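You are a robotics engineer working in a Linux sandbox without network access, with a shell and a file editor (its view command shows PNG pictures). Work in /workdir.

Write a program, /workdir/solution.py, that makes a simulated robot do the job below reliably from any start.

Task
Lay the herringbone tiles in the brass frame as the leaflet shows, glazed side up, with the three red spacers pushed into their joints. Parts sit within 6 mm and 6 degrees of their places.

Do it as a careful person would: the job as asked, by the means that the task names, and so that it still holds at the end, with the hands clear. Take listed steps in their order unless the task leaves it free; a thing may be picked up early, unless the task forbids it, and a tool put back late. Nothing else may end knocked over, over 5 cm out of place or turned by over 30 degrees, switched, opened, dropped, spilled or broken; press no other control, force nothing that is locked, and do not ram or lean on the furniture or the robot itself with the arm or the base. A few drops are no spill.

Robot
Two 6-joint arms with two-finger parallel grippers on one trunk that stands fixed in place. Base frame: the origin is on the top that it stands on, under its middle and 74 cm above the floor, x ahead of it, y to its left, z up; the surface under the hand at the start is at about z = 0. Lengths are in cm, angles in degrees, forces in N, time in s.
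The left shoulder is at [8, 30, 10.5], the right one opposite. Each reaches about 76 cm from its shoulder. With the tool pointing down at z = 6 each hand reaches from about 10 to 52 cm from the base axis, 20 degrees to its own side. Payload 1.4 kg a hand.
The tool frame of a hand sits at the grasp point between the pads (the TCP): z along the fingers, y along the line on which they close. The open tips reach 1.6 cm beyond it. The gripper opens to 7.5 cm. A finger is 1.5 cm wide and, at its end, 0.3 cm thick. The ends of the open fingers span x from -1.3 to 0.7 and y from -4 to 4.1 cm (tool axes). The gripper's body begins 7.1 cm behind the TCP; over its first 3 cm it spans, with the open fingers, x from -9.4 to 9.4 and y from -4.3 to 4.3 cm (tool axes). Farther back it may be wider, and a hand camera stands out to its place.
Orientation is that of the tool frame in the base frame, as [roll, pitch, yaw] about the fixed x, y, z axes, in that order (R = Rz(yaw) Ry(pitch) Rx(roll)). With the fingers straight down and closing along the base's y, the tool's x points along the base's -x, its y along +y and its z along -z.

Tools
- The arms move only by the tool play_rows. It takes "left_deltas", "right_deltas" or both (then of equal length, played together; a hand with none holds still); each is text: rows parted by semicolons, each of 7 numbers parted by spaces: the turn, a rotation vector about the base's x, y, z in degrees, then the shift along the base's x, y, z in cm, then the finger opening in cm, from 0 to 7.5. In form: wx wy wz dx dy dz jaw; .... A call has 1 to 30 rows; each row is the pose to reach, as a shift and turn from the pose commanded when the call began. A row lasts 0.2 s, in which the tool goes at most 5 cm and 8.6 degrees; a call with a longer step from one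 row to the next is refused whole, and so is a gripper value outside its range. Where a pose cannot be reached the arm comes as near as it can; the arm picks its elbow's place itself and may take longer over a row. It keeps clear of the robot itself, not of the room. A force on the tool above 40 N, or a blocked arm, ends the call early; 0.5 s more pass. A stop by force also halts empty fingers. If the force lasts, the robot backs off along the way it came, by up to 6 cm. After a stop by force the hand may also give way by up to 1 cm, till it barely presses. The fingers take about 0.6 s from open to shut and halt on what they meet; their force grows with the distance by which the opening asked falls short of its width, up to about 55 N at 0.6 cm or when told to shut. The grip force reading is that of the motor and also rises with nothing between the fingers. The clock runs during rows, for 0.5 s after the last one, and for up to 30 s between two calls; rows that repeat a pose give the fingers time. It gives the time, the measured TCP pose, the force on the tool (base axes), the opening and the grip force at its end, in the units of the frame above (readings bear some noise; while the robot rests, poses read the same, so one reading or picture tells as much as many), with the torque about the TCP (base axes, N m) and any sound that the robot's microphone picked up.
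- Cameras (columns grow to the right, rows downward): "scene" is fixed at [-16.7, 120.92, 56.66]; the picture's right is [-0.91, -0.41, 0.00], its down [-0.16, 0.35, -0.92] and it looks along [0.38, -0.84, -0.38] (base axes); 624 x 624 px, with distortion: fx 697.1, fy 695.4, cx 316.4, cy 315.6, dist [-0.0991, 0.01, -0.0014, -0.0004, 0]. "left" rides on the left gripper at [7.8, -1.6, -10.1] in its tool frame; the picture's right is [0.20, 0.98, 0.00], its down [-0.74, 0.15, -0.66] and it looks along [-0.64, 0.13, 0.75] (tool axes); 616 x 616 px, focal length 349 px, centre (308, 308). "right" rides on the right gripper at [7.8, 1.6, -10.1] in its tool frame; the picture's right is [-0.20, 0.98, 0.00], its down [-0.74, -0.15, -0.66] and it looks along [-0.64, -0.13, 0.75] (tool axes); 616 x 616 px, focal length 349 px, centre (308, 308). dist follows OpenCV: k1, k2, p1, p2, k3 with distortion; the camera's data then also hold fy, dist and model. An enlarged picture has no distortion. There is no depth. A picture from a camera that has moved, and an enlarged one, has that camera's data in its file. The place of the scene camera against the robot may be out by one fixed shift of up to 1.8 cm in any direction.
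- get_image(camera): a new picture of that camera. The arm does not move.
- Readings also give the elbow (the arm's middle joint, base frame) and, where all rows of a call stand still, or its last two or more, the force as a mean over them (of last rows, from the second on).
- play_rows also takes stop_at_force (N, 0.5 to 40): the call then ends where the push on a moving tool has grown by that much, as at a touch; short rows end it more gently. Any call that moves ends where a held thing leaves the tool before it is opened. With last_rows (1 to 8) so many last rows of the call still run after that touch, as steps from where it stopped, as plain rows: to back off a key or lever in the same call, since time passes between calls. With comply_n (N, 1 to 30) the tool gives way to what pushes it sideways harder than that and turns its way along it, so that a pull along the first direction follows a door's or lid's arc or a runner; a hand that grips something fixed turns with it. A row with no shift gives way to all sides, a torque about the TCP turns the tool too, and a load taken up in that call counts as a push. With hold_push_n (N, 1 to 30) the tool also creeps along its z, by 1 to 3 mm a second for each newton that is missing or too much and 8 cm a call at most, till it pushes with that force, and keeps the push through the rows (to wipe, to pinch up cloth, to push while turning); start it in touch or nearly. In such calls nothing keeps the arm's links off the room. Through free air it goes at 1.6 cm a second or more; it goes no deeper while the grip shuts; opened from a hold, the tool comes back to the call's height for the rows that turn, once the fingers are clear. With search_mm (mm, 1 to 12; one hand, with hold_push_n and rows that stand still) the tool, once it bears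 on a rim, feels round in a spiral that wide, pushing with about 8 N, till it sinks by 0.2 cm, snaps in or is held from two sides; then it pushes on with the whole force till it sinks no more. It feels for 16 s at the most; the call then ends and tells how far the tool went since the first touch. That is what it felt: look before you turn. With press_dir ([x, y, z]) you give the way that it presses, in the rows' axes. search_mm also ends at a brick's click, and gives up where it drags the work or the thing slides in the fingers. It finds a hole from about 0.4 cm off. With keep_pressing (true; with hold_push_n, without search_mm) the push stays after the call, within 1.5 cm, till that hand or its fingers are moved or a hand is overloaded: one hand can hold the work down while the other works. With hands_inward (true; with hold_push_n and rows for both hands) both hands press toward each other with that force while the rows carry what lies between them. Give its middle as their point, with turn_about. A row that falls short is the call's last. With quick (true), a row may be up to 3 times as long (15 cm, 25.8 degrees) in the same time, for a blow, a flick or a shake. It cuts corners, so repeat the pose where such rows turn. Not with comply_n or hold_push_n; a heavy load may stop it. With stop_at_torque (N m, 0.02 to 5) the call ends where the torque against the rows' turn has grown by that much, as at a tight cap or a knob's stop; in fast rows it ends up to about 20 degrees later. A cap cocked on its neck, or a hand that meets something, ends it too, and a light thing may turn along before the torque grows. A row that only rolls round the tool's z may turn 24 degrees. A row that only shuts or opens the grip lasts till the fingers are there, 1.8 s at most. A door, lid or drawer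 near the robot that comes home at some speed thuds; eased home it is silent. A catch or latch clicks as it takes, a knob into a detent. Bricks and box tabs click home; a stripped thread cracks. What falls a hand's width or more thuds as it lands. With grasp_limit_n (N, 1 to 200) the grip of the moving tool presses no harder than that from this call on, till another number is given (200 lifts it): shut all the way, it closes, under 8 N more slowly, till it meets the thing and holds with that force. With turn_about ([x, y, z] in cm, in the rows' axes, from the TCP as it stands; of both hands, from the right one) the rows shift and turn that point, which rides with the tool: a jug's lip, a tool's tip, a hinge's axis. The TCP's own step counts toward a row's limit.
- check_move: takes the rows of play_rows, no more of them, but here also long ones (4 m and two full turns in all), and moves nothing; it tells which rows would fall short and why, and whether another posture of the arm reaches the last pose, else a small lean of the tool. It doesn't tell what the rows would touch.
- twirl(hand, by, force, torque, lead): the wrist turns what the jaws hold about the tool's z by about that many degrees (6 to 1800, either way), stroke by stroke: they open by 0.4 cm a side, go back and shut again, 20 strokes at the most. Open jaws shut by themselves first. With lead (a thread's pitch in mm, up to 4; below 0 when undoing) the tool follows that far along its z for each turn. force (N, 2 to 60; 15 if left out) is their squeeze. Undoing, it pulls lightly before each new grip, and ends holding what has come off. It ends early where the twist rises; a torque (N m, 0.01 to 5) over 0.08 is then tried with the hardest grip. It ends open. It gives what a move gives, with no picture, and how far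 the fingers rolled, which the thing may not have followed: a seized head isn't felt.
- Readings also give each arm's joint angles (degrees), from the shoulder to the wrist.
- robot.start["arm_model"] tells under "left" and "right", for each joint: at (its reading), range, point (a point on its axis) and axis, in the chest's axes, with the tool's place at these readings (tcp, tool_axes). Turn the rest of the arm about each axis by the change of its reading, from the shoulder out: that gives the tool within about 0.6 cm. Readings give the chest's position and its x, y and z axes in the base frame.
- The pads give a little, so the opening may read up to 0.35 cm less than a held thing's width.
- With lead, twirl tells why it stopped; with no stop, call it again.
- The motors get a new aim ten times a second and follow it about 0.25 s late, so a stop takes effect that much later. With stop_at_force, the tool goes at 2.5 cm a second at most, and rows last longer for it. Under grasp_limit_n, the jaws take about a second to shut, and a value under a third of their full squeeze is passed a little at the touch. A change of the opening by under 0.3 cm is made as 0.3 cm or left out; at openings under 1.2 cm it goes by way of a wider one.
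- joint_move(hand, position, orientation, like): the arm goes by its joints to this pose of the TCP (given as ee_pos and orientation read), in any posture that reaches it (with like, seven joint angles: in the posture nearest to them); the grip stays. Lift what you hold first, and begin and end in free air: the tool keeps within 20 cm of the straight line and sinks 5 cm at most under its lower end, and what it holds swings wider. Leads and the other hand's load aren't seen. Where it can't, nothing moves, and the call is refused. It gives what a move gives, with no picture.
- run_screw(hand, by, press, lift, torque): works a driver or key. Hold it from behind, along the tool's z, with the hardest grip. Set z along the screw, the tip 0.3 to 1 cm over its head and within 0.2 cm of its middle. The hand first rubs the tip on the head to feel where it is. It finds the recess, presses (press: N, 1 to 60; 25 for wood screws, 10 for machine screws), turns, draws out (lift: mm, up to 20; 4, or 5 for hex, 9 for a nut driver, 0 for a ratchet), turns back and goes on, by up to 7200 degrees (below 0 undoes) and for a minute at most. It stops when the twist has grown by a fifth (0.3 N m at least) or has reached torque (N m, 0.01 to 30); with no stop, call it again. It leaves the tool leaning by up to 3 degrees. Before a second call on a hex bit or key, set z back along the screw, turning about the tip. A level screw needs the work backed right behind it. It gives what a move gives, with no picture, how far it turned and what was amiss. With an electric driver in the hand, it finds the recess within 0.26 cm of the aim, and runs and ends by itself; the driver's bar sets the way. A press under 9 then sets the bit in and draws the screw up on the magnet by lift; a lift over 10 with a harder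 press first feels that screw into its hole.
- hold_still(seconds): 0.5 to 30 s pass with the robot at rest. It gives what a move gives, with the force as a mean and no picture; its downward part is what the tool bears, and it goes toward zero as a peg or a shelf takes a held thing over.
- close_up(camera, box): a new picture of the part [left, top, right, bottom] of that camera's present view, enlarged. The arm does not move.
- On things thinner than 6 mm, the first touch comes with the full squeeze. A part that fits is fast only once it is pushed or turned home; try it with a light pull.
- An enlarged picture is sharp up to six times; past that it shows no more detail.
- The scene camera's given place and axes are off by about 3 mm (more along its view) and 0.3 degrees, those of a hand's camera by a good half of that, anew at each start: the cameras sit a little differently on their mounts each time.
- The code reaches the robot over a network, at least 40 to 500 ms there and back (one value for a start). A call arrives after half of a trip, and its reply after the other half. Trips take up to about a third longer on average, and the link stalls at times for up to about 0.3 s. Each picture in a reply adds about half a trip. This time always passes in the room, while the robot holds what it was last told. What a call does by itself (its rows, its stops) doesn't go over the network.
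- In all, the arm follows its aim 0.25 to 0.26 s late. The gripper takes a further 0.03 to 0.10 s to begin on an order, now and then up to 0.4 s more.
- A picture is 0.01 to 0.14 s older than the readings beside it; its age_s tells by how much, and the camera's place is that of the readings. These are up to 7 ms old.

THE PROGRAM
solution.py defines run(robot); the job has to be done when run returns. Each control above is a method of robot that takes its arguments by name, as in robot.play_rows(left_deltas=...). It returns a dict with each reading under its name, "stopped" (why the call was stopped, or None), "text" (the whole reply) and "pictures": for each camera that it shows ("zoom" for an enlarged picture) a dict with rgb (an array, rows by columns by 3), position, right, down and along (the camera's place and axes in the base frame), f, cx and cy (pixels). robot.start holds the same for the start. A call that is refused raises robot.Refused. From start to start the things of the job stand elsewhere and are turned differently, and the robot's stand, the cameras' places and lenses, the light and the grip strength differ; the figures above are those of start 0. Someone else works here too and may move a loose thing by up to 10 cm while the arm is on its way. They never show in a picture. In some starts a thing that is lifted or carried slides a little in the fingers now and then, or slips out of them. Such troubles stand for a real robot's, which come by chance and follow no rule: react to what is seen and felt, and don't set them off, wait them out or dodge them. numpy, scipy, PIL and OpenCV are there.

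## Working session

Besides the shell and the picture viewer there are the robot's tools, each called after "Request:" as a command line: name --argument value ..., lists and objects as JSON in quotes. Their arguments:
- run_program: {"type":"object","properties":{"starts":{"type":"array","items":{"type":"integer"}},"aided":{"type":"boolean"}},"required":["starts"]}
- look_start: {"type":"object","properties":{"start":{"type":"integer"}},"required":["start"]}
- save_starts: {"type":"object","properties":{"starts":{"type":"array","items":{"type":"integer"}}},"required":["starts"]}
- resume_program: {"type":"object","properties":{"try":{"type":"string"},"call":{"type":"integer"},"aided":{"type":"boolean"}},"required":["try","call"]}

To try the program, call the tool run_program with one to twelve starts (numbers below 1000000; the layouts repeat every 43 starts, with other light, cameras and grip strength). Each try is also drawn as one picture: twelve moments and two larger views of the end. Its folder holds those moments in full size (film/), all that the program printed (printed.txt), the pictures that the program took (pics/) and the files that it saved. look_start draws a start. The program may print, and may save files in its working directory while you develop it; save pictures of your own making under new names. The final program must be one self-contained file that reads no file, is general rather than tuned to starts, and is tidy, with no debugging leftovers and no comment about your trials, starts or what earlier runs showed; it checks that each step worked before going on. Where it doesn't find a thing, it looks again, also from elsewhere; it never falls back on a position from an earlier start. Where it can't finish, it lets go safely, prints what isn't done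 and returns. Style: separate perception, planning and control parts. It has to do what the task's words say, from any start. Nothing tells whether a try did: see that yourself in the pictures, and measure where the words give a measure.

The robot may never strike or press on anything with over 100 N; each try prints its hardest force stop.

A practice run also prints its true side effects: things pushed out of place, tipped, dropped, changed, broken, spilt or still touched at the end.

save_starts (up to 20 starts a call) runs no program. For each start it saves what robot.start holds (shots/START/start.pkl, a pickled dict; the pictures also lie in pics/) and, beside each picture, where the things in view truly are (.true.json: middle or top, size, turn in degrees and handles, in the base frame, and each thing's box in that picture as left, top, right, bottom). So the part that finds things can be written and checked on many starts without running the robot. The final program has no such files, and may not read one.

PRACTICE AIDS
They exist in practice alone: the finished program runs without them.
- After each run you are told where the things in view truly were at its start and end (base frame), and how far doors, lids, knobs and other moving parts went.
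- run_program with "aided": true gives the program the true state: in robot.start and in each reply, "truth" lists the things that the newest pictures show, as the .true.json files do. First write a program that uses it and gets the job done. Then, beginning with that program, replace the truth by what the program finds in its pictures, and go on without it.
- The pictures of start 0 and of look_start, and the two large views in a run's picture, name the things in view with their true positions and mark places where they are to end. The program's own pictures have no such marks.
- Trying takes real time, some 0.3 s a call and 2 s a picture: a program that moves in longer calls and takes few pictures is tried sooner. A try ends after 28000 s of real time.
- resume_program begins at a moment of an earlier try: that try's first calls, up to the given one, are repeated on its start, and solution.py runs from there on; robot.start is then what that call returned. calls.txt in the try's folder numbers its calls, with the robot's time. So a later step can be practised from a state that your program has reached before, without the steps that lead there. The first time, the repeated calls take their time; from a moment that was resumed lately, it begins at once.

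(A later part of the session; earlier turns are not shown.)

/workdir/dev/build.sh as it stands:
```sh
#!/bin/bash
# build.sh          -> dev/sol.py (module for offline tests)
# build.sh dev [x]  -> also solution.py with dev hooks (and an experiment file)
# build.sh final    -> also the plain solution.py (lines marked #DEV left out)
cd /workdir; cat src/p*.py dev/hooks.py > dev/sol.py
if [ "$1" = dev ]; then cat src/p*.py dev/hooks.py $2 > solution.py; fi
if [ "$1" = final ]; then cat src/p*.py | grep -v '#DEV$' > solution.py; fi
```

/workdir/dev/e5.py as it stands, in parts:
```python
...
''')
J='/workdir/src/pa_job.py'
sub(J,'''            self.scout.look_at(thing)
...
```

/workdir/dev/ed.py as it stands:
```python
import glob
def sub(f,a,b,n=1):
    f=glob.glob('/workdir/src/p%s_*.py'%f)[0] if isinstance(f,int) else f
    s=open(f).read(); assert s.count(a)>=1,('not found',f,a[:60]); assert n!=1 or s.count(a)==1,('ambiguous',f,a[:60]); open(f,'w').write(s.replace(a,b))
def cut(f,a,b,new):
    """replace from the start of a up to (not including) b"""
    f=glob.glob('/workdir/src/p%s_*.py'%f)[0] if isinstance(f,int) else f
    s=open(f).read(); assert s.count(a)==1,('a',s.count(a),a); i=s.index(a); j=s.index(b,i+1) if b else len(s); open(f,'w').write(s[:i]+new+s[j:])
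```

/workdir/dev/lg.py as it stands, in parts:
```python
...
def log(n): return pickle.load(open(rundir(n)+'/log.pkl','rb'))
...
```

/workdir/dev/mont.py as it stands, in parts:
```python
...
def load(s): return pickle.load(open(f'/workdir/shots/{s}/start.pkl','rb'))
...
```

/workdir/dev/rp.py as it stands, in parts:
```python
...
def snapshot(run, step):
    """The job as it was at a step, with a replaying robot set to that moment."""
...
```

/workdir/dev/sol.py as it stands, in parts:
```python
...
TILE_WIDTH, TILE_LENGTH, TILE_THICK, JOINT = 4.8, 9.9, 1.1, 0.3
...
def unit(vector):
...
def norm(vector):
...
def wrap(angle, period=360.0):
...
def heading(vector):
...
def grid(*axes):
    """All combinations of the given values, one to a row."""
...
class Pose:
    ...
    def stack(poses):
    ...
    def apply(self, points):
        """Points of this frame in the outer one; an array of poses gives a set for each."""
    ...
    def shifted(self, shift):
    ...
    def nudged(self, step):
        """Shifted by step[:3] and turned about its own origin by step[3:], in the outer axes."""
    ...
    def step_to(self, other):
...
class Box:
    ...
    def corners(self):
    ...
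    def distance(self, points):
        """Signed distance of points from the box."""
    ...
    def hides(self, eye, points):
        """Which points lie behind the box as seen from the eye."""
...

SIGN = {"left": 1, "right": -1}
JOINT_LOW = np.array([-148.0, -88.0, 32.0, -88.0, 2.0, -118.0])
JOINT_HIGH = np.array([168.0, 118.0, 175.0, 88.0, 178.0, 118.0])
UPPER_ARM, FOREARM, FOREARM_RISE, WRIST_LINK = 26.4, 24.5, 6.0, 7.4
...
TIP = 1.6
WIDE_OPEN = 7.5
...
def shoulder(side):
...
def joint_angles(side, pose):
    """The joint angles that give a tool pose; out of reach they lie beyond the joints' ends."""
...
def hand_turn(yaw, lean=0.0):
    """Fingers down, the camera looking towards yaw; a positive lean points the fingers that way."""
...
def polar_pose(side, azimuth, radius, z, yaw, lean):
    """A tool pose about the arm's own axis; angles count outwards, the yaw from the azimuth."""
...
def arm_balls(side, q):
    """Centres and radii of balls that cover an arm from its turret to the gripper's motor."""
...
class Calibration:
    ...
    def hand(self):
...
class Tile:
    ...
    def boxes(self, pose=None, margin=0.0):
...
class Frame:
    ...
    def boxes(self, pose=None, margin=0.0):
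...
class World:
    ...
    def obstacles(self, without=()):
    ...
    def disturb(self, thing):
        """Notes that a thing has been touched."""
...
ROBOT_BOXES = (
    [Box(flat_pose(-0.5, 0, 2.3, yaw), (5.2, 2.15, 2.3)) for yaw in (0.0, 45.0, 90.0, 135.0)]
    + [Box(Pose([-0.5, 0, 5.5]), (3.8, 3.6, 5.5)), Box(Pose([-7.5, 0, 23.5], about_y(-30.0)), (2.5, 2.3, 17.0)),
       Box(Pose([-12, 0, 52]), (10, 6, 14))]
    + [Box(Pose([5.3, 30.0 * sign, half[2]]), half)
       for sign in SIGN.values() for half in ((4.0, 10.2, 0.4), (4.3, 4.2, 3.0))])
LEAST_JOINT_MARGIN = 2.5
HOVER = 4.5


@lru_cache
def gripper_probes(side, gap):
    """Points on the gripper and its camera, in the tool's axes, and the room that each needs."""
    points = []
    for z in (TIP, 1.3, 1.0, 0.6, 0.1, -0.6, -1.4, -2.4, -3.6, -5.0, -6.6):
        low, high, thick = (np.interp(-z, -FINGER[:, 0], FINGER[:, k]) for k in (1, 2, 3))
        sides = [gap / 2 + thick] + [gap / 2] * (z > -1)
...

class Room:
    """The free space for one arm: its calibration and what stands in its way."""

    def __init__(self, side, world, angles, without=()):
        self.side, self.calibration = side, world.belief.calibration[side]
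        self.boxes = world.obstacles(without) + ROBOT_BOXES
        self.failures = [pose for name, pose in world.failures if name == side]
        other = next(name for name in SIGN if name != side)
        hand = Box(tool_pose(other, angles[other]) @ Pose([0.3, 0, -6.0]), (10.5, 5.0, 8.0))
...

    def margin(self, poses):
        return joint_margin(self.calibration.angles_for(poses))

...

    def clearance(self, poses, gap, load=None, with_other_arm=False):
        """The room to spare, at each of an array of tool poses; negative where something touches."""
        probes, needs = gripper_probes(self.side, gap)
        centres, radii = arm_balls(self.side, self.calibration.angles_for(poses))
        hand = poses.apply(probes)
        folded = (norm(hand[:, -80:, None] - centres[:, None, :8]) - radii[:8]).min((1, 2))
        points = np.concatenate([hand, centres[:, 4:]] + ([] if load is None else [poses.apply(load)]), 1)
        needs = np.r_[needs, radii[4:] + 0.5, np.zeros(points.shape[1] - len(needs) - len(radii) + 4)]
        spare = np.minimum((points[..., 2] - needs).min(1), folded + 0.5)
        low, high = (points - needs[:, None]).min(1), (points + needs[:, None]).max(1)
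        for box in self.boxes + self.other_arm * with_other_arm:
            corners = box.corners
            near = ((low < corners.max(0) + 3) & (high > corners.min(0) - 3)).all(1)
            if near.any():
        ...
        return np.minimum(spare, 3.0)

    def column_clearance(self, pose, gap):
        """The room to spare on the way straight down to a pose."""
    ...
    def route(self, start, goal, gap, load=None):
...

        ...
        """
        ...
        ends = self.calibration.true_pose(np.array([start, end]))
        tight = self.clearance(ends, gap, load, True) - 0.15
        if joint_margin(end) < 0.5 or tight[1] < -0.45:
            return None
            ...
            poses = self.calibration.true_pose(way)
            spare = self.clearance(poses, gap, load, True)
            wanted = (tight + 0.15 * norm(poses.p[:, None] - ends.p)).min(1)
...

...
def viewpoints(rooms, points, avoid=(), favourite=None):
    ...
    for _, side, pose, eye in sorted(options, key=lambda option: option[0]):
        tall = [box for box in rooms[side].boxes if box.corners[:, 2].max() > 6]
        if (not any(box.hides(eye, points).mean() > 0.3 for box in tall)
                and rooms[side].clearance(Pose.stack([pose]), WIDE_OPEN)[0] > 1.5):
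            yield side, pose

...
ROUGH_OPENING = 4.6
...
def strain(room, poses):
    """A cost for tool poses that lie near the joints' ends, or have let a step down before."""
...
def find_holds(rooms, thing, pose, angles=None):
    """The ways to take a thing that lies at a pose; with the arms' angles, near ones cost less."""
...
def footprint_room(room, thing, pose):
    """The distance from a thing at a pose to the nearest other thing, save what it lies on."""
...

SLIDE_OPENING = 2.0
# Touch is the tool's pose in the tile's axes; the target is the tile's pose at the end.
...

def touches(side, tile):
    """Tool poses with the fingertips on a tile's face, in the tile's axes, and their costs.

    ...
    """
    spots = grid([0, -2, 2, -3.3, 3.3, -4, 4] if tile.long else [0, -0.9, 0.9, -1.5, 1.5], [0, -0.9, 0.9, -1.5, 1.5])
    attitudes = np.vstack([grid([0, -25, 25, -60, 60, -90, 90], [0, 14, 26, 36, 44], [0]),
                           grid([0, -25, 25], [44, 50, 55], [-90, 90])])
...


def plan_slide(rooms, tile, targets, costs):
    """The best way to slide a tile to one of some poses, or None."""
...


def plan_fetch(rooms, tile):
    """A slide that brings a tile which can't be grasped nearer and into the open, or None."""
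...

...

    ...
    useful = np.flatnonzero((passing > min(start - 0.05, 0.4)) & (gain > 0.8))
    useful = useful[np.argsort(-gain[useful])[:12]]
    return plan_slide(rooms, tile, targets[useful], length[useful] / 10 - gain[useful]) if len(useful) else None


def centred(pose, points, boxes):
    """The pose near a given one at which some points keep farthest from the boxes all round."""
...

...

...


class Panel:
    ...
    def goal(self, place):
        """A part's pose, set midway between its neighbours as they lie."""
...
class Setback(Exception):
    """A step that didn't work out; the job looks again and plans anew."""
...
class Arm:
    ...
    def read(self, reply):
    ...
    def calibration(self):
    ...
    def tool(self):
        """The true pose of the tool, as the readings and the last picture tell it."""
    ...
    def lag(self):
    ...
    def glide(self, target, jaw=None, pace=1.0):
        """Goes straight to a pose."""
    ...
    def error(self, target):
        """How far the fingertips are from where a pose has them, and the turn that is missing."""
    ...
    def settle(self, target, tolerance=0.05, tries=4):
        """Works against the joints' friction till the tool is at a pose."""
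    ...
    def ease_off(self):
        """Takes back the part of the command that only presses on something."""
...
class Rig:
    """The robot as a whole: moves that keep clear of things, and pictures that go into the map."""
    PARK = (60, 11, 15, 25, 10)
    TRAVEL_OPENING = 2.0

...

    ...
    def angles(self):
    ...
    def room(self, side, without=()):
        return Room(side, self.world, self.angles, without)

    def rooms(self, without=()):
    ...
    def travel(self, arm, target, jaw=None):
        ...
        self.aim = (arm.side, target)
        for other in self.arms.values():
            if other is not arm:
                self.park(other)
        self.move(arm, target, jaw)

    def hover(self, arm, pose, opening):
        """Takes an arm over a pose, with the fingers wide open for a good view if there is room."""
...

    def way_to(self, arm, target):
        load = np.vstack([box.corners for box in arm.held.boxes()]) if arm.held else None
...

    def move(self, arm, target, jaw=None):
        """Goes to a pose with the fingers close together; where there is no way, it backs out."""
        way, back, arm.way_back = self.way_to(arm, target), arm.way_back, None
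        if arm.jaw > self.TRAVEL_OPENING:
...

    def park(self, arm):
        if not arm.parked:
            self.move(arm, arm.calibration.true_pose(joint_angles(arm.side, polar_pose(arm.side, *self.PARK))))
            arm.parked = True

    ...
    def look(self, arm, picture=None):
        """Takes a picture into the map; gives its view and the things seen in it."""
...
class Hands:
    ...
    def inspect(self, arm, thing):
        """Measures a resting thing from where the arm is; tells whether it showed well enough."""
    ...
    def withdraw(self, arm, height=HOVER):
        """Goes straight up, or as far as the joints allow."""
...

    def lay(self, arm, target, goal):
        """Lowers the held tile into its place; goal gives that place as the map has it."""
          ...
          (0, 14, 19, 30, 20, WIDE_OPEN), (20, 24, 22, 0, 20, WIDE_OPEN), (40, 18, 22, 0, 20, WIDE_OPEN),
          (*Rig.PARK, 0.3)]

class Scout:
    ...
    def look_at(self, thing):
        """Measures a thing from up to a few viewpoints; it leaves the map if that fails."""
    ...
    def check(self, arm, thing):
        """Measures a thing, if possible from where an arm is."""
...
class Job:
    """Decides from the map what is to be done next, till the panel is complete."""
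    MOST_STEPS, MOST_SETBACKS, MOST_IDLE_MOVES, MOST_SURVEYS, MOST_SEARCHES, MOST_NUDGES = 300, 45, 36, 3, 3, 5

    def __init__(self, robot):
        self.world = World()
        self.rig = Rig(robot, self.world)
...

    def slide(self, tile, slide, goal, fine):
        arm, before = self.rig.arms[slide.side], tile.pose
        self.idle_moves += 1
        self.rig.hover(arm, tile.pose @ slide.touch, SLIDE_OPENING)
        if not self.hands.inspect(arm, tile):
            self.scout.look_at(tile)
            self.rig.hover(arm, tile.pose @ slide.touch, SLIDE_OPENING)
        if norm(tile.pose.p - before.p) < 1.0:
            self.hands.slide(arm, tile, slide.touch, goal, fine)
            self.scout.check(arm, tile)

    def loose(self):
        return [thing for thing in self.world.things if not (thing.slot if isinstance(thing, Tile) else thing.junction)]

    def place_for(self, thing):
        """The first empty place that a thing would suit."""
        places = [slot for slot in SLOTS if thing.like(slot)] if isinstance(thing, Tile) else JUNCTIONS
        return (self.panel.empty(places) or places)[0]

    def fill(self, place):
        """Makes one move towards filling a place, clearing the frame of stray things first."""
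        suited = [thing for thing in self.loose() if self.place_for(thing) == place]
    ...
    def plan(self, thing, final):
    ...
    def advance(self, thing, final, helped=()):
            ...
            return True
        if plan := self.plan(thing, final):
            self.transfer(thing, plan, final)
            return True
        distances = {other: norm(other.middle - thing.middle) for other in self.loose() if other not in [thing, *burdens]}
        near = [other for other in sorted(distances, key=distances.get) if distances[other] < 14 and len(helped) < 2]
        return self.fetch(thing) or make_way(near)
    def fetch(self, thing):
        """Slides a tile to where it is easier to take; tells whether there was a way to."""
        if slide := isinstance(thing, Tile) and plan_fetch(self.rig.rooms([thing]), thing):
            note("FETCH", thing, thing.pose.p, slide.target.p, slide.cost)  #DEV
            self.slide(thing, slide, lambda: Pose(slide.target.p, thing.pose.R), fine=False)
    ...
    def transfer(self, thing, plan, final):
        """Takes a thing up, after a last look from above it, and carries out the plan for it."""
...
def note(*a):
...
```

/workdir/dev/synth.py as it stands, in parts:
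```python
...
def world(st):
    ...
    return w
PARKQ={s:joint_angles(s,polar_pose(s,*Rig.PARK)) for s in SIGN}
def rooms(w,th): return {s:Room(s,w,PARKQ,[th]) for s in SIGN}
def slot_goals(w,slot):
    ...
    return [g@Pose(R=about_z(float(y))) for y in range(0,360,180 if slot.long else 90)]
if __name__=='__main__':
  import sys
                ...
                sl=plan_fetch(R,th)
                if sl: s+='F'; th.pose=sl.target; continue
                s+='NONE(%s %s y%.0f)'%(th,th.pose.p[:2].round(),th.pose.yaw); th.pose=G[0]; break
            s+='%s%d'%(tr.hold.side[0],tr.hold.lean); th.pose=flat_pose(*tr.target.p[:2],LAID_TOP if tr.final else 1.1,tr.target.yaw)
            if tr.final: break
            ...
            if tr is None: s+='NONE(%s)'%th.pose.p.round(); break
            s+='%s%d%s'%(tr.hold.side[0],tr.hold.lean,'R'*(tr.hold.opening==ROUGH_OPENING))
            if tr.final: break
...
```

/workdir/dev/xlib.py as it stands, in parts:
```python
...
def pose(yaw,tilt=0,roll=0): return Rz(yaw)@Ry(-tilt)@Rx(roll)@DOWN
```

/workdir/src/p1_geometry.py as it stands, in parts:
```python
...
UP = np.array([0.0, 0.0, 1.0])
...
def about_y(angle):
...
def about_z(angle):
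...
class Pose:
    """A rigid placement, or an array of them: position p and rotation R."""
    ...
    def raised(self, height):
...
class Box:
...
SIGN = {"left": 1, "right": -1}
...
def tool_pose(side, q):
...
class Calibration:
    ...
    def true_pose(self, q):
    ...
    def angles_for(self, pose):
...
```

View /workdir/dev/m.png

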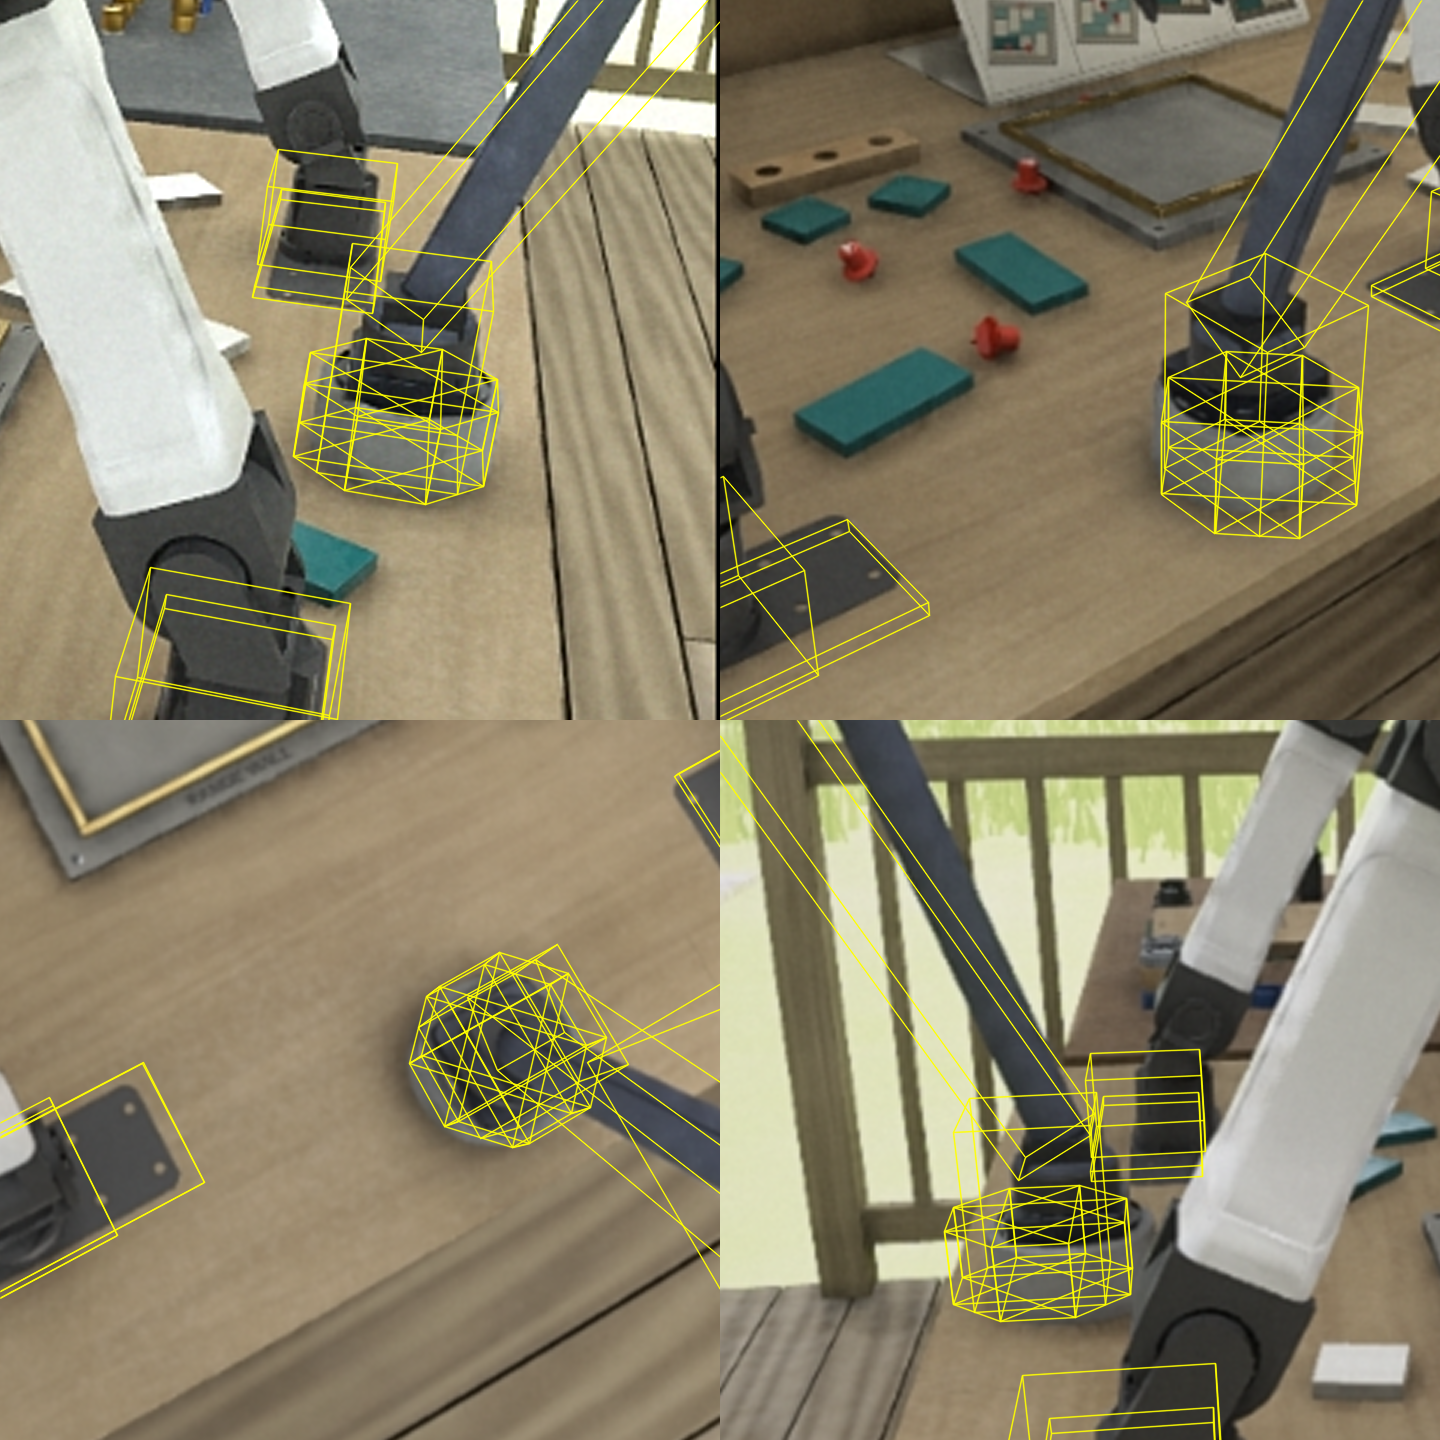

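```bash
cd /workdir/dev; python - <<'E'
from ed import *
sub(6,'Box(Pose([-7.5, 0, 23.5], about_y(-30.0)), (2.5, 2.3, 17.0))','Box(Pose([-6.2, 0, 24], about_y(-24.0)), (2.5, 2.3, 17.0))')
E
./build.sh; grep -n -v "slide\|lay:\|pick:\|held" ../runs/020_start14/notes.txt | sed -n 1,45p | cut -c1-190
```

```text
1:[0 p0] STEP 0
2:[42 p20] STEP 1
3:[46 p21] plan square teal tile [36.07 26.82  1.1 ] 0 left 0.0 6.4 0.03 True [42.51 13.4   3.04] 0.1
20:[82 p29] PLACED square teal tile [-0.08  0.06  0.01 -0.06 -0.06  0.01]
21:[82 p29] STEP 2
22:[88 p30] plan square white tile [ 45.51 -21.62   1.09] 0 right 16.0 6.4 0.74 True [42.71  3.23  2.43] 1.1
37:[122 p37] PLACED square white tile [ 0.08 -0.07  0.01 -0.07 -0.06  0.27]
38:[122 p37] STEP 3
39:[127 p38] plan square teal tile [59.42 26.94  1.1 ] 0 left 24.0 6.4 1.56 True [42.79 -1.92  3.1 ] 1.6
60:[178 p48] PLACED square teal tile [-0.48  0.02  0.   -0.08 -0.06 -0.17]
61:[178 p48] STEP 4
62:[178 p48] NUDGE square teal tile [-0.48  0.02  0.   -0.08 -0.06 -0.17] [ 0.48 -0.07 -0.    0.08  0.06  0.2 ] 0.4666666666666667
76:[219 p63] nudged [ 0.21  0.05 -0.   -0.09 -0.07  0.05]
77:[219 p63] STEP 5
78:[223 p64] SETBACK the spacer doesn't show where it was
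79:[223 p64] STEP 6
80:[228 p65] plan long white tile [ 35.2  -39.09   1.1 ] 0 right 24.0 6.4 1.45 True [40.01  8.18  3.11] 1.5
93:[253 p71] PLACED long white tile [ 0.12 -0.03  0.01 -0.09 -0.09 -0.88]
94:[253 p71] STEP 7
95:[258 p72] plan long teal tile [38.37 47.3   1.1 ] 0 left 8.0 6.4 0.21 True [37.68  0.55  3.3 ] 0.2
108:[287 p78] PLACED long teal tile [-0.04 -0.02  0.01 -0.07  0.09  0.53]
109:[287 p78] STEP 8
110:[293 p79] plan long white tile [ 25.44 -27.92   1.1 ] 0 right -10.0 6.4 0.88 True [34.8  13.23  3.16] 3.1
127:[330 p87] PLACED long white tile [-0.16 -0.12  0.01 -0.09 -0.06  0.07]
128:[330 p87] STEP 9
129:[333 p87] SETBACK no clear way for the right arm
130:[334 p87] STEP 10
131:[334 p87] SETBACK no clear way for the right arm
132:[334 p87] STEP 11
133:[334 p87] SETBACK no clear way for the right arm
134:[334 p87] STEP 12
135:[334 p87] SETBACK no clear way for the right arm
136:[334 p87] STEP 13
137:[334 p87] SETBACK no clear way for the right arm
138:[334 p87] STEP 14
139:[334 p87] SETBACK no clear way for the right arm
140:[334 p87] STEP 15
141:[334 p87] SETBACK no clear way for the right arm
142:[334 p87] STEP 16
143:[334 p87] SETBACK no clear way for the right arm
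144:[334 p87] STEP 17
145:[334 p87] SETBACK no clear way for the right arm
146:[334 p87] STEP 18
147:[334 p87] SETBACK no clear way for the right arm
148:[334 p87] STEP 19
```

```bash
cd /workdir/dev; cat > t45.py <<'E'
import sys
from rp import *
import traceback
np.set_printoptions(precision=2,suppress=True,linewidth=200)
for step in (9,10):
    job,r=snapshot((20,14),step)
    print({s:(a.q,a.tool.p,a.parked) for s,a in job.rig.arms.items()})
    orig=Room.route
    def route(self,start,goal,gap,load=None):
        w=orig(self,start,goal,gap,load)
        end=self.calibration.angles_for(goal); ends=self.calibration.true_pose(np.array([start,end]))
        print('  route',self.side,start,end,goal.p,self.clearance(ends,gap,load,True),None if w is None else len(w))
        return w
    Room.route=route
    try: job.step()
    except BaseException as e: print(repr(e))
    Room.route=orig
E
OMP_NUM_THREADS=1 python t45.py; python - <<'E'
import pickle
s,L=pickle.load(open('/workdir/runs/020_start14/log.pkl','rb'))
for k in range(328,336): 
    n,kw,r=L[k]; print(k,n,list(kw),r.get('right_ee_pos'),r.get('right_joint angles'),r.get('stopped'))
E
```

```text
{'left': (array([-62.6 , -34.45, 121.49,  83.63,  93.35,  21.89]), array([10.48, 39.09, 15.26]), True), 'right': (array([  61.91,   53.14,   39.82,   85.86,   97.66, -116.02]), array([34.49, 13.24,  7.96]), False)}
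  route right [  61.91   53.14   39.82   85.86   97.66 -116.02] [-62.84 -34.7  121.79  83.64  93.76  21.85] [ 11.48 -39.91  15.02] [3.   2.85] 46
Setback('the right arm is held up on its way')
{'left': (array([-62.6 , -34.45, 121.49,  83.63,  93.35,  21.89]), array([10.48, 39.09, 15.26]), True), 'right': (array([  7.26,   2.95, 108.57,  81.18,  90.6 ,  -5.31]), array([ 25.33, -27.74,  10.68]), False)}
  route right [  7.26   2.95 108.57  81.18  90.6   -5.31] [-62.84 -34.7  121.79  83.64  93.76  21.85] [ 11.48 -39.91  15.02] [3.   2.85] 24
  route left [-62.6  -34.45 121.49  83.63  93.35  21.89] [-64.92 -20.47 137.39  69.74  82.89  33.82] [13.76 37.68  6.69] [3.   2.45] 7
Setback('the left arm is held up on its way')
328 play_rows ['right_deltas'] [35.1, 11.5, 7.76] [61.9, 53.2, 0.0, 39.8, 85.9, 97.7, -116.0] None
329 get_image ['camera'] None None None
330 play_rows ['right_deltas'] [35.08, 11.44, 7.59] [61.9, 53.0, 0.0, 40.5, 85.5, 97.7, -116.0] None
331 play_rows ['right_deltas'] [36.26, -13.8, 7.26] [36.2, 26.8, 0.0, 84.8, 74.3, 94.0, -55.8] None
332 play_rows ['right_deltas'] [24.93, -28.14, 6.49] [7.3, 5.5, 0.0, 116.3, 70.8, 90.6, -5.4] None
333 play_rows ['right_deltas'] [24.72, -28.2, 10.99] [7.2, 3.0, 0.0, 108.5, 81.2, 90.6, -5.4] None
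334 play_rows ['right_deltas'] [11.64, -39.58, 14.92] [-62.3, -34.7, 0.0, 122.0, 83.3, 93.9, 22.2] None
335 play_rows ['left_deltas'] [11.64, -39.59, 14.92] [-62.4, -34.7, 0.0, 121.9, 83.3, 93.9, 22.1] None
```

```bash
cd /workdir/dev; python - <<'E'
s=open('synth.py').read()
s=s.replace("if __name__=='__main__':","""def routes(w,th,tr):
    side=tr.hold.side; h=(th.pose@tr.hold.grasp).raised(HOVER); R=Room(side,w,PARKQ); o=''
    if R.route(PARKQ[side],h,2.0) is None: o+='[noway in %s]'%th.pose.p[:2].round()
    q=R.calibration.angles_for(h); R=Room(side,w,PARKQ,[th])
    load=np.vstack([b.corners for b in th.boxes(tr.hold.grasp.inverse)])
    t=(tr.target@tr.hold.grasp).raised(HOVER)
    if R.route(q,t,4.8 if isinstance(th,Tile) else 1.6,load) is None: o+='[noway carry %s]'%th.pose.p[:2].round()
    if R.route(R.calibration.angles_for(t),tool_pose(side,PARKQ[side]),2.0) is None: o+='[noway park]'
    return o
if __name__=='__main__':""")
s=s.replace("s+='%s%d'%(tr.hold.side[0],tr.hold.lean); th","s+='%s%d'%(tr.hold.side[0],tr.hold.lean)+routes(w,th,tr); th")
s=s.replace("'R'*(tr.hold.opening==ROUGH_OPENING))","'R'*(tr.hold.opening==ROUGH_OPENING))+routes(w,th,tr)")
open('synth.py','w').write(s)
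E
(OMP_NUM_THREADS=1 python synth.py 0 22 > s1.txt 2>&1) & OMP_NUM_THREADS=1 python synth.py 22 43 > s2.txt 2>&1; wait; cat s1.txt s2.txt | grep -E "noway|NONE|F|Error"
```

```text
2 l0 l16 l0 l8 l0 l0 l0 l0 Fl0 l24 2s
7 Fr32r0 r0 l0r0 r0 r16 r0 r8 r0 r8 r8 S0:r0 3s
10 l32l0 l0 l0 l16 NONE(long teal tile [36. 32.] y175) l8 l0 l-10 l0 r0l0 S46:l0 S29:l-15 4s
12 l16 r8 Fl16r8 r8 r16 r8 l8 r0 l0 r0 S0:l15 S108:l78>30,r0 S30:l15 4s
14 l8 r16 l24 l8 Fr8 r-22 l-10 r0 l0 r0 S0:l0 S8:l0 S108:l78>30,r0 4s
15 l0 r0 l8 r0 r8[noway in [ 1. 12.]][noway carry [ 1. 12.]] r8 l-10 r0 l0 r0 S46:l0 4s
16 r8 r0 l0r0 r8 r0 r0 FFl24 r0 r0 S0:r-30 2s
17 r8 r0 l0r0 r0 r0 r0 r8[noway in [ 8. 10.]] r8 l24 r0 S0:r-30 S29:l68>30,r0 S29:r0 3s
18 l24 r8 r8 r8 r8 r0 Fl32r0 r16 l8 r24 2s
22 FNONE(square teal tile [57. -3.] y-132) r8 l0r0 r0 r0 r0 r0 r0 r16[noway in [16. 18.]] r8 S0:l0>30,r-30 S8:l15>30,r-15 7s
24 r16 r0 r-22 r0 r0 r0 r-10 r0 r24[noway in [18. 20.]] r0 S108:r22R>109,l-70>30,r0 S0:r0 7s
28 Fl24 r8 l0r8 r8 l16 r8 Fl-22l8 r-10 l0 r0 S0:l-15 S29:r0 4s
36 l0 l24 Fl24 l0 l-22 l0 l8 l32l0 S108:l90>30,l15 S29:l0 S108:l43R>109,r-70>30,l0 8s
42 Fr24 r0 Fl24r0 r0 r0 r0 r-10 r0 r16 r8 S0:r0 S30:l0>30,r0 5s
```

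```bash
cd /workdir/dev; cat > e3.py <<'E'
from ed import *
J='/workdir/src/pa_job.py'
# other arm always counts
cut(6,'class Room:','    def margin(self, poses):','''def arm_boxes(side, q):
    """Boxes for an arm, from its turret to its gripper."""
    return ([Box(Pose(centre), [0.8 * radius] * 3) for centre, radius in zip(*arm_balls(side, q))]
            + [Box(tool_pose(side, q) @ Pose([0.3, 0, -6.0]), (10.5, 5.0, 8.0))])


class Room:
    """The free space for one arm; the other one counts as parked unless its angles are given."""

    def __init__(self, side, world, without=(), other_angles=None):
        self.side, self.calibration = side, world.belief.calibration[side]
        self.boxes = world.obstacles(without) + ROBOT_BOXES
        self.failures = [pose for name, pose in world.failures if name == side]
        self.other_arm = arm_boxes(OTHER[side], park_angles(OTHER[side]) if other_angles is None else other_angles)

''')
sub(6,'def clearance(self, poses, gap, load=None, with_other_arm=False):','def clearance(self, poses, gap, load=None):')
sub(6,'for box in self.boxes + self.other_arm * with_other_arm:','for box in self.boxes + self.other_arm:')
sub(6,'self.clearance(ends, gap, load, True)','self.clearance(ends, gap, load)')
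sub(6,'self.clearance(poses, gap, load, True)','self.clearance(poses, gap, load)')
sub(6,'''HOVER = 4.5

''','''HOVER = 4.5
# Azimuth, radius, height, yaw and lean of a parked hand.
PARK = (60, 11, 15, 25, 10)


def park_angles(side):
    return joint_angles(side, polar_pose(side, *PARK))

''')
sub(1,'SIGN = {"left": 1, "right": -1}\n','SIGN = {"left": 1, "right": -1}\nOTHER = {"left": "right", "right": "left"}\n')
sub(6,'''        tall = [box for box in rooms[side].boxes if box.corners[:, 2].max() > 6]
        if (not any(box.hides(eye, points).mean() > 0.3 for box in tall)
                and rooms[side].clearance(Pose.stack([pose]), WIDE_OPEN)[0] > 1.5):
            yield side, pose''','''        room = rooms[side]
        boxes = room.boxes + room.other_arm + arm_boxes(side, room.calibration.angles_for(pose))[:8]
        if room.clearance(Pose.stack([pose]), WIDE_OPEN)[0] > 1.5 and not any(
                box.hides(eye, points).mean() > 0.3 for box in boxes if box.corners[:, 2].max() > 4):
            yield side, pose''')
sub(8,'    PARK = (60, 11, 15, 25, 10)\n','')
sub(8,'return Room(side, self.world, self.angles, without)','return Room(side, self.world, without)')
sub(8,'''        for other in self.arms.values():
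            if other is not arm:
                self.park(other)
''','''        self.park(self.arms[OTHER[arm.side]])
''')
cut(8,'    def way_to(self, arm, target):','    def move(self','''    def way_to(self, arm, target, other_angles=None):
        load = np.vstack([box.corners for box in arm.held.boxes()]) if arm.held else None
        room = Room(arm.side, self.world, other_angles=other_angles)
        return room.route(arm.q, target, round(arm.gap, 1) if arm.held else self.TRAVEL_OPENING, load)

''')
sub(8,'way, back, arm.way_back = self.way_to(arm, target), arm.way_back, None','way = self.way_to(arm, target, self.angles[OTHER[arm.side]])\n        back, arm.way_back = arm.way_back, None')
sub(8,'arm.calibration.true_pose(joint_angles(arm.side, polar_pose(arm.side, *self.PARK)))','arm.calibration.true_pose(park_angles(arm.side))')
sub(J,'(*Rig.PARK, 0.3)','(*PARK, 0.3)')
# rake
cut(7,'SLIDE_OPENING = 2.0','def touches(','''# A tile is slid with the fingertips on its face, or raked along with them behind its edge.
SLIDE_OPENING, RAKE_OPENING, RAKE_SLACK = 2.0, 3.2, 0.45
# Touch is the tool's pose in the tile's axes; the target is the tile's pose at the end.
Slide = namedtuple("Slide", "side touch opening target cost")


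''')
sub(7,'grid([0, -25, 25, -60, 60, -90, 90], [0, 14, 26, 36, 44], [0])','grid([0, -25, 25, -60, 60, -90, 90], [0, 14, 26, 36], [0])')
cut(7,'def plan_slide(','def plan_fetch(','''def rakes(side, tile, shift):
    """Tool poses with the fingertips behind a tile that is to go by a shift, in its axes, and their costs.

    The tile keeps its course best where the fingers stand side by side across it.
    """
    turn, lean = grid(np.arange(-105, 106, 15), [0, 14, 26, 36, 44, -15]).T
    turns = hand_turn(heading(tile.pose.p - shoulder(side)) + turn, lean)
    fingers = Pose(R=turns).apply(gripper_probes(side, RAKE_OPENING)[0][:100])
    places = tile.pose.p - turns @ [0, 0, TIP]
    places[:, 2] = tile.pose.p[2] - TILE_THICK + 0.25 - fingers[:, :, 2].min(1)
    backs = places[:, None] - np.arange(2.0, 9.0, 0.15)[:, None] * unit(shift)
    free = tile.boxes()[0].distance(backs[:, :, None] + fingers[:, None]).min(-1) > RAKE_SLACK
    cost = np.abs(turn) / 100 + np.abs(lean) / 30 + norm(shift) * 0.8 * (turns[:, :, 1] @ unit(shift)) ** 2
    return tile.pose.inverse @ Pose(backs[np.arange(len(backs)), free.argmax(1)], turns), cost


def plan_slide(rooms, tile, targets, costs, opening=SLIDE_OPENING):
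    """The best way to slide or rake a tile to one of some poses, or None."""
    options = []
    for (side, room), (target, extra) in itertools.product(rooms.items(), zip(targets, costs)):
        touch, cost = touches(side, tile) if opening == SLIDE_OPENING else rakes(side, tile, target.p - tile.pose.p)
        cost = cost + extra + strain(room, tile.pose @ touch) + strain(room, target @ touch)
        options += [Slide(side, touch[k], opening, target, cost[k]) for k in np.flatnonzero(np.isfinite(cost))]
    for slide in sorted(options, key=lambda option: option.cost)[:300]:
        start, end = tile.pose @ slide.touch, slide.target @ slide.touch
        way = Pose.stack([start.nudged(share * start.step_to(end)).raised(0.15) for share in np.linspace(0, 1, 9)])
        room = rooms[slide.side]
        if room.clearance(way, opening).min() > 0 and room.column_clearance(way[0], opening) > 0:
            return slide
    return None


''')
cut(7,'    useful = useful[np.argsort(-gain[useful])[:12]]','def centred(','''    useful = useful[np.argsort(-gain[useful])[:16]]
    costs = length[useful] / 10 - gain[useful]
    slides = [plan_slide(rooms, tile, targets[useful], costs + doubt, opening)
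              for opening, doubt in ((RAKE_OPENING, 0), (SLIDE_OPENING, 7)) if len(useful)]
    return min(filter(None, slides), key=lambda slide: slide.cost, default=None)


''')
sub(9,'''    def lay(self, arm, target, goal):''','''    def rake(self, arm, tile, touch, shift):
        """Shoves a tile along with the fingertips behind its edge, from the hover above them."""
        arm.glide((tile.pose @ touch).raised(1.6), RAKE_OPENING)
        self.rig.look(arm)
        start = tile.pose @ touch
        arm.settle(start.raised(1.3), 0.15, tries=2)
        arm.glide(start, pace=0.5)
        arm.settle(start, 0.15, tries=2)
        note("rake: down", arm.error(start), arm.lag[:3], arm.force)  #DEV
        self.world.disturb(tile)
        if arm.error(start)[0][2] < -0.4:
            raise Setback(f"the fingers don't get down behind the {tile}")
        for share in np.linspace(0, 1, int(norm(shift) / 3) + 2)[1:]:
            arm.glide(start.shifted(shift * share), pace=0.5)
            note("rake", arm.error(start.shifted(shift * share)), arm.lag[:3], arm.force)  #DEV
            if norm(arm.lag[:3]) > 1.5:
                break
        arm.ease_off()
        moved = (arm.tool.p - start.p) @ unit(shift)
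        tile.pose = tile.pose.shifted(unit(shift) * max(moved - RAKE_SLACK, 0))
        self.world.disturb(tile)
        arm.glide(start.shifted(unit(shift) * (moved - RAKE_SLACK)).raised(0.3))
        self.withdraw(arm)

    def lay(self, arm, target, goal):''')
cut(J,'    def slide(self, tile, slide, goal, fine):','    def loose(self):','''    def slide(self, tile, slide, goal, fine):
        """Carries out a slide, unless a last look shows that the tile has been moved."""
        arm, before = self.rig.arms[slide.side], tile.pose
        self.idle_moves += 1
        self.rig.hover(arm, tile.pose @ slide.touch, slide.opening)
        if not self.hands.inspect(arm, tile):
            self.scout.look_at(tile)
            self.rig.hover(arm, tile.pose @ slide.touch, slide.opening)
        if norm(tile.pose.p - before.p) > 1.0:
            return
        aim = self.rig.aim
        if slide.opening == RAKE_OPENING:
            self.hands.rake(arm, tile, slide.touch, slide.target.p - before.p)
        else:
            self.hands.slide(arm, tile, slide.touch, goal, fine)
        self.scout.check(arm, tile)
        note("slid", tile.pose.p - before.p, "of", slide.target.p - before.p, "turn", wrap(tile.pose.yaw - before.yaw, 90))  #DEV
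        if norm(tile.pose.p - before.p) < 0.4 * norm(slide.target.p - before.p):
            self.world.failures.append(aim)

''')
sub(J,'slide.target.p, slide.cost)  #DEV','slide.target.p, slide.opening, slide.cost, (thing.pose @ slide.touch).R[:, 2])  #DEV')
sub(J,'''        if plan := self.plan(thing, final):
            self.transfer(thing, plan, final)
            return True
''','''        if plan := self.plan(thing, final):
            if plan.cost < self.AWKWARD or not self.fetch(thing):
                self.transfer(thing, plan, final)
            return True
''')
sub(J,'''300, 45, 36, 3, 3, 5
''','''300, 45, 36, 3, 3, 5
    # The cost of a transfer from which on it is better to slide the tile to a handier place first.
    AWKWARD = 18
''')
E
python e3.py; ./build.sh; grep -n "Room(\|Rig.PARK" *.py ../src/*.py | grep -v "^sol.py" | cut -c1-120 | head -20
python - <<'E'
s=open('synth.py').read()
s=s.replace("polar_pose(s,*Rig.PARK)","polar_pose(s,*PARK)").replace("Room(s,w,PARKQ,[th])","Room(s,w,[th])").replace("Room(side,w,PARKQ,[th])","Room(side,w,[th])").replace("Room(side,w,PARKQ)","Room(side,w)")
s=s.replace("if sl: s+='F';","if sl: s+='%s(r%.0f,%s,d%.0f,l%.0f,c%.1f)'%('K' if sl.opening>3 else 'F',norm((th.pose.p-shoulder(sl.side))[:2]),str(th)[0],norm(sl.target.p-th.pose.p),180-(th.pose@sl.touch).tilt,abs((th.pose@sl.touch).R[:,1]@unit(sl.target.p-th.pose.p)));")
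open('synth.py','w').write(s)
E
(OMP_NUM_THREADS=1 python synth.py 0 22 > s1.txt 2>&1) & OMP_NUM_THREADS=1 python synth.py 22 43 > s2.txt 2>&1; wait; cat s1.txt s2.txt | grep -E "noway|NONE|F|K|Error"
```

```text
e3.py:45:sub(8,'return Room(side, self.world, self.angles, without)','return Room(side, self.world, without)')
e3.py:53:        room = Room(arm.side, self.world, other_angles=other_angles)
e3.py:59:sub(J,'(*Rig.PARK, 0.3)','(*PARK, 0.3)')
synth.py:26:PARKQ={s:joint_angles(s,polar_pose(s,*Rig.PARK)) for s in SIGN}
synth.py:27:def rooms(w,th): return {s:Room(s,w,PARKQ,[th]) for s in SIGN}
synth.py:32:    side=tr.hold.side; h=(th.pose@tr.hold.grasp).raised(HOVER); R=Room(side,w,PARKQ); o=''
synth.py:34:    q=R.calibration.angles_for(h); R=Room(side,w,PARKQ,[th])
t23.py:5:    goal=arm.calibration.true_pose(joint_angles(side,polar_pose(side,*Rig.PARK))); end=room.calibration.angles_
../src/p8_control.py:150:        return Room(side, self.world, without)
../src/p8_control.py:168:        room = Room(arm.side, self.world, other_angles=other_angles)
2 l0 l16 l0 l8 l0 l0 l0 l0 K(r49,l,d11,l26,c0.1)l0 l24 3s
7 F(r69,s,d11,l50,c0.2)r32r0 r0 l0r0 r0 r16 r0 r8 r0 r8 r8 S0:r0 5s
10 l32l0 l0 l0 l16 NONE(long teal tile [36. 32.] y175) l8 l0 l-10 l0 r0l0 S46:l0 S29:l-15 6s
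12 l16 r8 F(r59,s,d11,l36,c0.5)l16r8 r8 r16 r8 l8 r0 l0 r0 S0:l15 S108:l78>30,r0 S30:l15 6s
14 l8 r16 l24 l8 K(r19,l,d3,l0,c0.1)r8 r-22 l-10 r0 l0 r0 S0:l0 S8:l0 S108:l78>30,r0 6s
16 r8 r0 l0r0 r8 r0 r0 F(r57,l,d5,l36,c0.4)K(r53,l,d11,l36,c0.3)l24 r0 r0 S0:r-30 4s
18 l24 r8 r8 r8 r8 r0 F(r58,l,d5,l36,c0.1)l32r0 r16 l8 r24 3s
22 K(r63,s,d3,l44,c0.6)F(r59,s,d2,l36,c0.6)NONE(square teal tile [57. -3.] y-132) r8 l0r0 r0 r0 r0 r0 r0 r24 r8 S0:l0>30,r-30 S8:l15>30,r-15 10s
28 F(r60,s,d8,l36,c0.1)l24 r8 l0r8 r8 l16 r8 F(r58,l,d8,l36,c0.7)l-22l8 r-10 l0 r0 S0:l-15 S29:r0 6s
36 l0 l24 F(r60,s,d11,l36,c0.6)l24 l0 l-22 l0 l8 l32l0 S108:l90>30,l15 S29:l0 S108:l43R>109,r-70>30,l0 10s
42 F(r69,s,d11,l50,c0.4)r24 r0 F(r63,s,d11,l44,c0.6)l24r0 r0 r0 r0 r-10 r0 r16 r8 S0:r0 S30:l0>30,r0 8s
```

```bash
cd /workdir/dev; cat > t46.py <<'E'
from synth import *
np.set_printoptions(precision=1,suppress=True,linewidth=200)
for st in (12,16,18,22,28,36,42,7):
    w=world(st)
    for th in w.tiles:
        r=min(norm((th.pose.p-shoulder(s))[:2]) for s in SIGN)
        if r<55: continue
        R=rooms(w,th)
        if find_holds(R,th,th.pose): continue
        side=min(SIGN,key=lambda s:norm((th.pose.p-shoulder(s))[:2])); az=heading(th.pose.p-shoulder(side))
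        print(st,th,th.pose.p,'r %.1f'%r,'yaw-rel %.0f'%wrap(th.pose.yaw-az,180),'room %.1f'%footprint_room(R[side],th,th.pose))
        o=[]
        for d in range(90,271,20):
            shift=about_z(az+d)[:,0]*5; touch,c=rakes(side,th,shift); P=th.pose@touch; room=R[side]
            m=np.minimum(room.margin(P),room.margin(P.raised(HOVER))); cl=room.clearance(P.raised(.15),RAKE_OPENING)
            k=np.argmax(np.minimum(m/10,cl)); tip=P[k].apply(UP*TIP)
            o.append('%d:m%.0f,c%.1f,r%.0f'%(d,m[k],cl[k],norm((tip-shoulder(side))[:2])))
        print('    ',' '.join(o))
E
OMP_NUM_THREADS=1 python t46.py
```

```text
12 square teal tile [64.6 20.8  1.1] r 59.3 yaw-rel 33 room 2.8
     90:m15,c-1.1,r60 110:m-18,c-1.4,r61 130:m-18,c-1.5,r63 150:m-5,c-1.4,r63 170:m10,c-0.6,r64 190:m3,c0.3,r65 210:m10,c0.3,r64 230:m17,c0.3,r63 250:m18,c0.1,r61 270:m14,c0.3,r60
16 long teal tile [60.8 12.6  1.1] r 57.5 yaw-rel 85 room 3.9
     90:m19,c0.3,r58 110:m4,c0.3,r61 130:m-6,c0.3,r61 150:m7,c-0.3,r63 170:m4,c0.3,r63 190:m17,c-0.3,r62 210:m21,c-0.6,r62 230:m23,c-0.9,r62 250:m8,c-1.7,r61 270:m3,c-0.8,r58
18 long teal tile [62.2 15.   1.1] r 58.2 yaw-rel 59 room 1.5
     90:m23,c-0.5,r59 110:m7,c-0.3,r61 130:m17,c-0.0,r61 150:m11,c-0.2,r62 170:m11,c-0.3,r63 190:m3,c0.3,r65 210:m10,c-0.2,r64 230:m-18,c-1.6,r63 250:m-18,c-1.7,r61 270:m-5,c-1.6,r59
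22 square teal tile [59.6 -2.4  1.1] r 60.3 yaw-rel 21 room 3.9
     90:m6,c-1.2,r61 110:m11,c-1.7,r62 130:m5,c-1.3,r64 150:m-1,c-1.0,r65 170:m4,c-0.8,r65 190:m-8,c-0.5,r65 210:m2,c-0.8,r64 230:m-3,c-0.5,r63 250:m14,c0.0,r62 270:m7,c0.3,r61
28 long teal tile [61.9 14.6  1.1] r 58.0 yaw-rel 76 room 3.1
     90:m-2,c-0.6,r59 110:m9,c-0.5,r60 130:m13,c-1.1,r62 150:m7,c-0.3,r62 170:m-0,c0.3,r63 190:m15,c-0.3,r63 210:m8,c0.3,r63 230:m11,c0.3,r64 250:m9,c-0.1,r61 270:m0,c-0.3,r59
28 square teal tile [65.4 25.1  1.1] r 59.6 yaw-rel -24 room 3.4
     90:m7,c-0.6,r60 110:m2,c0.1,r62 130:m6,c0.3,r63 150:m9,c0.3,r64 170:m2,c0.3,r65 190:m11,c0.3,r64 210:m5,c0.2,r64 230:m-1,c-1.3,r63 250:m-18,c-1.6,r62 270:m-18,c-1.1,r60
36 square teal tile [62.  52.2  1.1] r 60.2 yaw-rel -26 room 7.9
     90:m6,c0.3,r60 110:m20,c0.3,r63 130:m9,c-0.0,r64 150:m3,c-0.0,r65 170:m-9,c0.1,r65 190:m-4,c0.3,r65 210:m-5,c0.3,r65 230:m7,c-0.9,r64 250:m11,c-0.1,r62 270:m7,c0.3,r61
42 square teal tile [63.8 -7.1  1.1] r 62.2 yaw-rel 30 room 3.6
     90:m11,c-1.0,r62 110:m5,c-0.3,r64 130:m-18,c-0.9,r65 150:m-18,c-1.6,r67 170:m-18,c-0.0,r68 190:m-18,c0.3,r68 210:m-18,c0.3,r67 230:m-18,c0.3,r66 250:m2,c-0.6,r65 270:m11,c-0.1,r62
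42 square teal tile [62.   2.2  1.1] r 62.5 yaw-rel 31 room 3.6
     90:m12,c0.2,r63 110:m1,c-1.0,r65 130:m-18,c-0.2,r66 150:m-18,c0.3,r67 170:m-18,c0.3,r68 190:m-18,c0.3,r68 210:m-18,c-1.3,r67 230:m-18,c-0.0,r66 250:m-3,c-0.8,r65 270:m18,c-1.0,r63
7 square teal tile [66.4 -2.8  1.1] r 66.2 yaw-rel 12 room -0.0
     90:m-18,c0.1,r66 110:m-18,c0.3,r68 130:m-18,c0.3,r70 150:m-18,c0.3,r71 170:m-18,c0.3,r72 190:m-18,c0.3,r71 210:m-18,c-1.3,r71 230:m-18,c-0.8,r70 250:m-18,c-1.0,r68 270:m-18,c-1.6,r66
```

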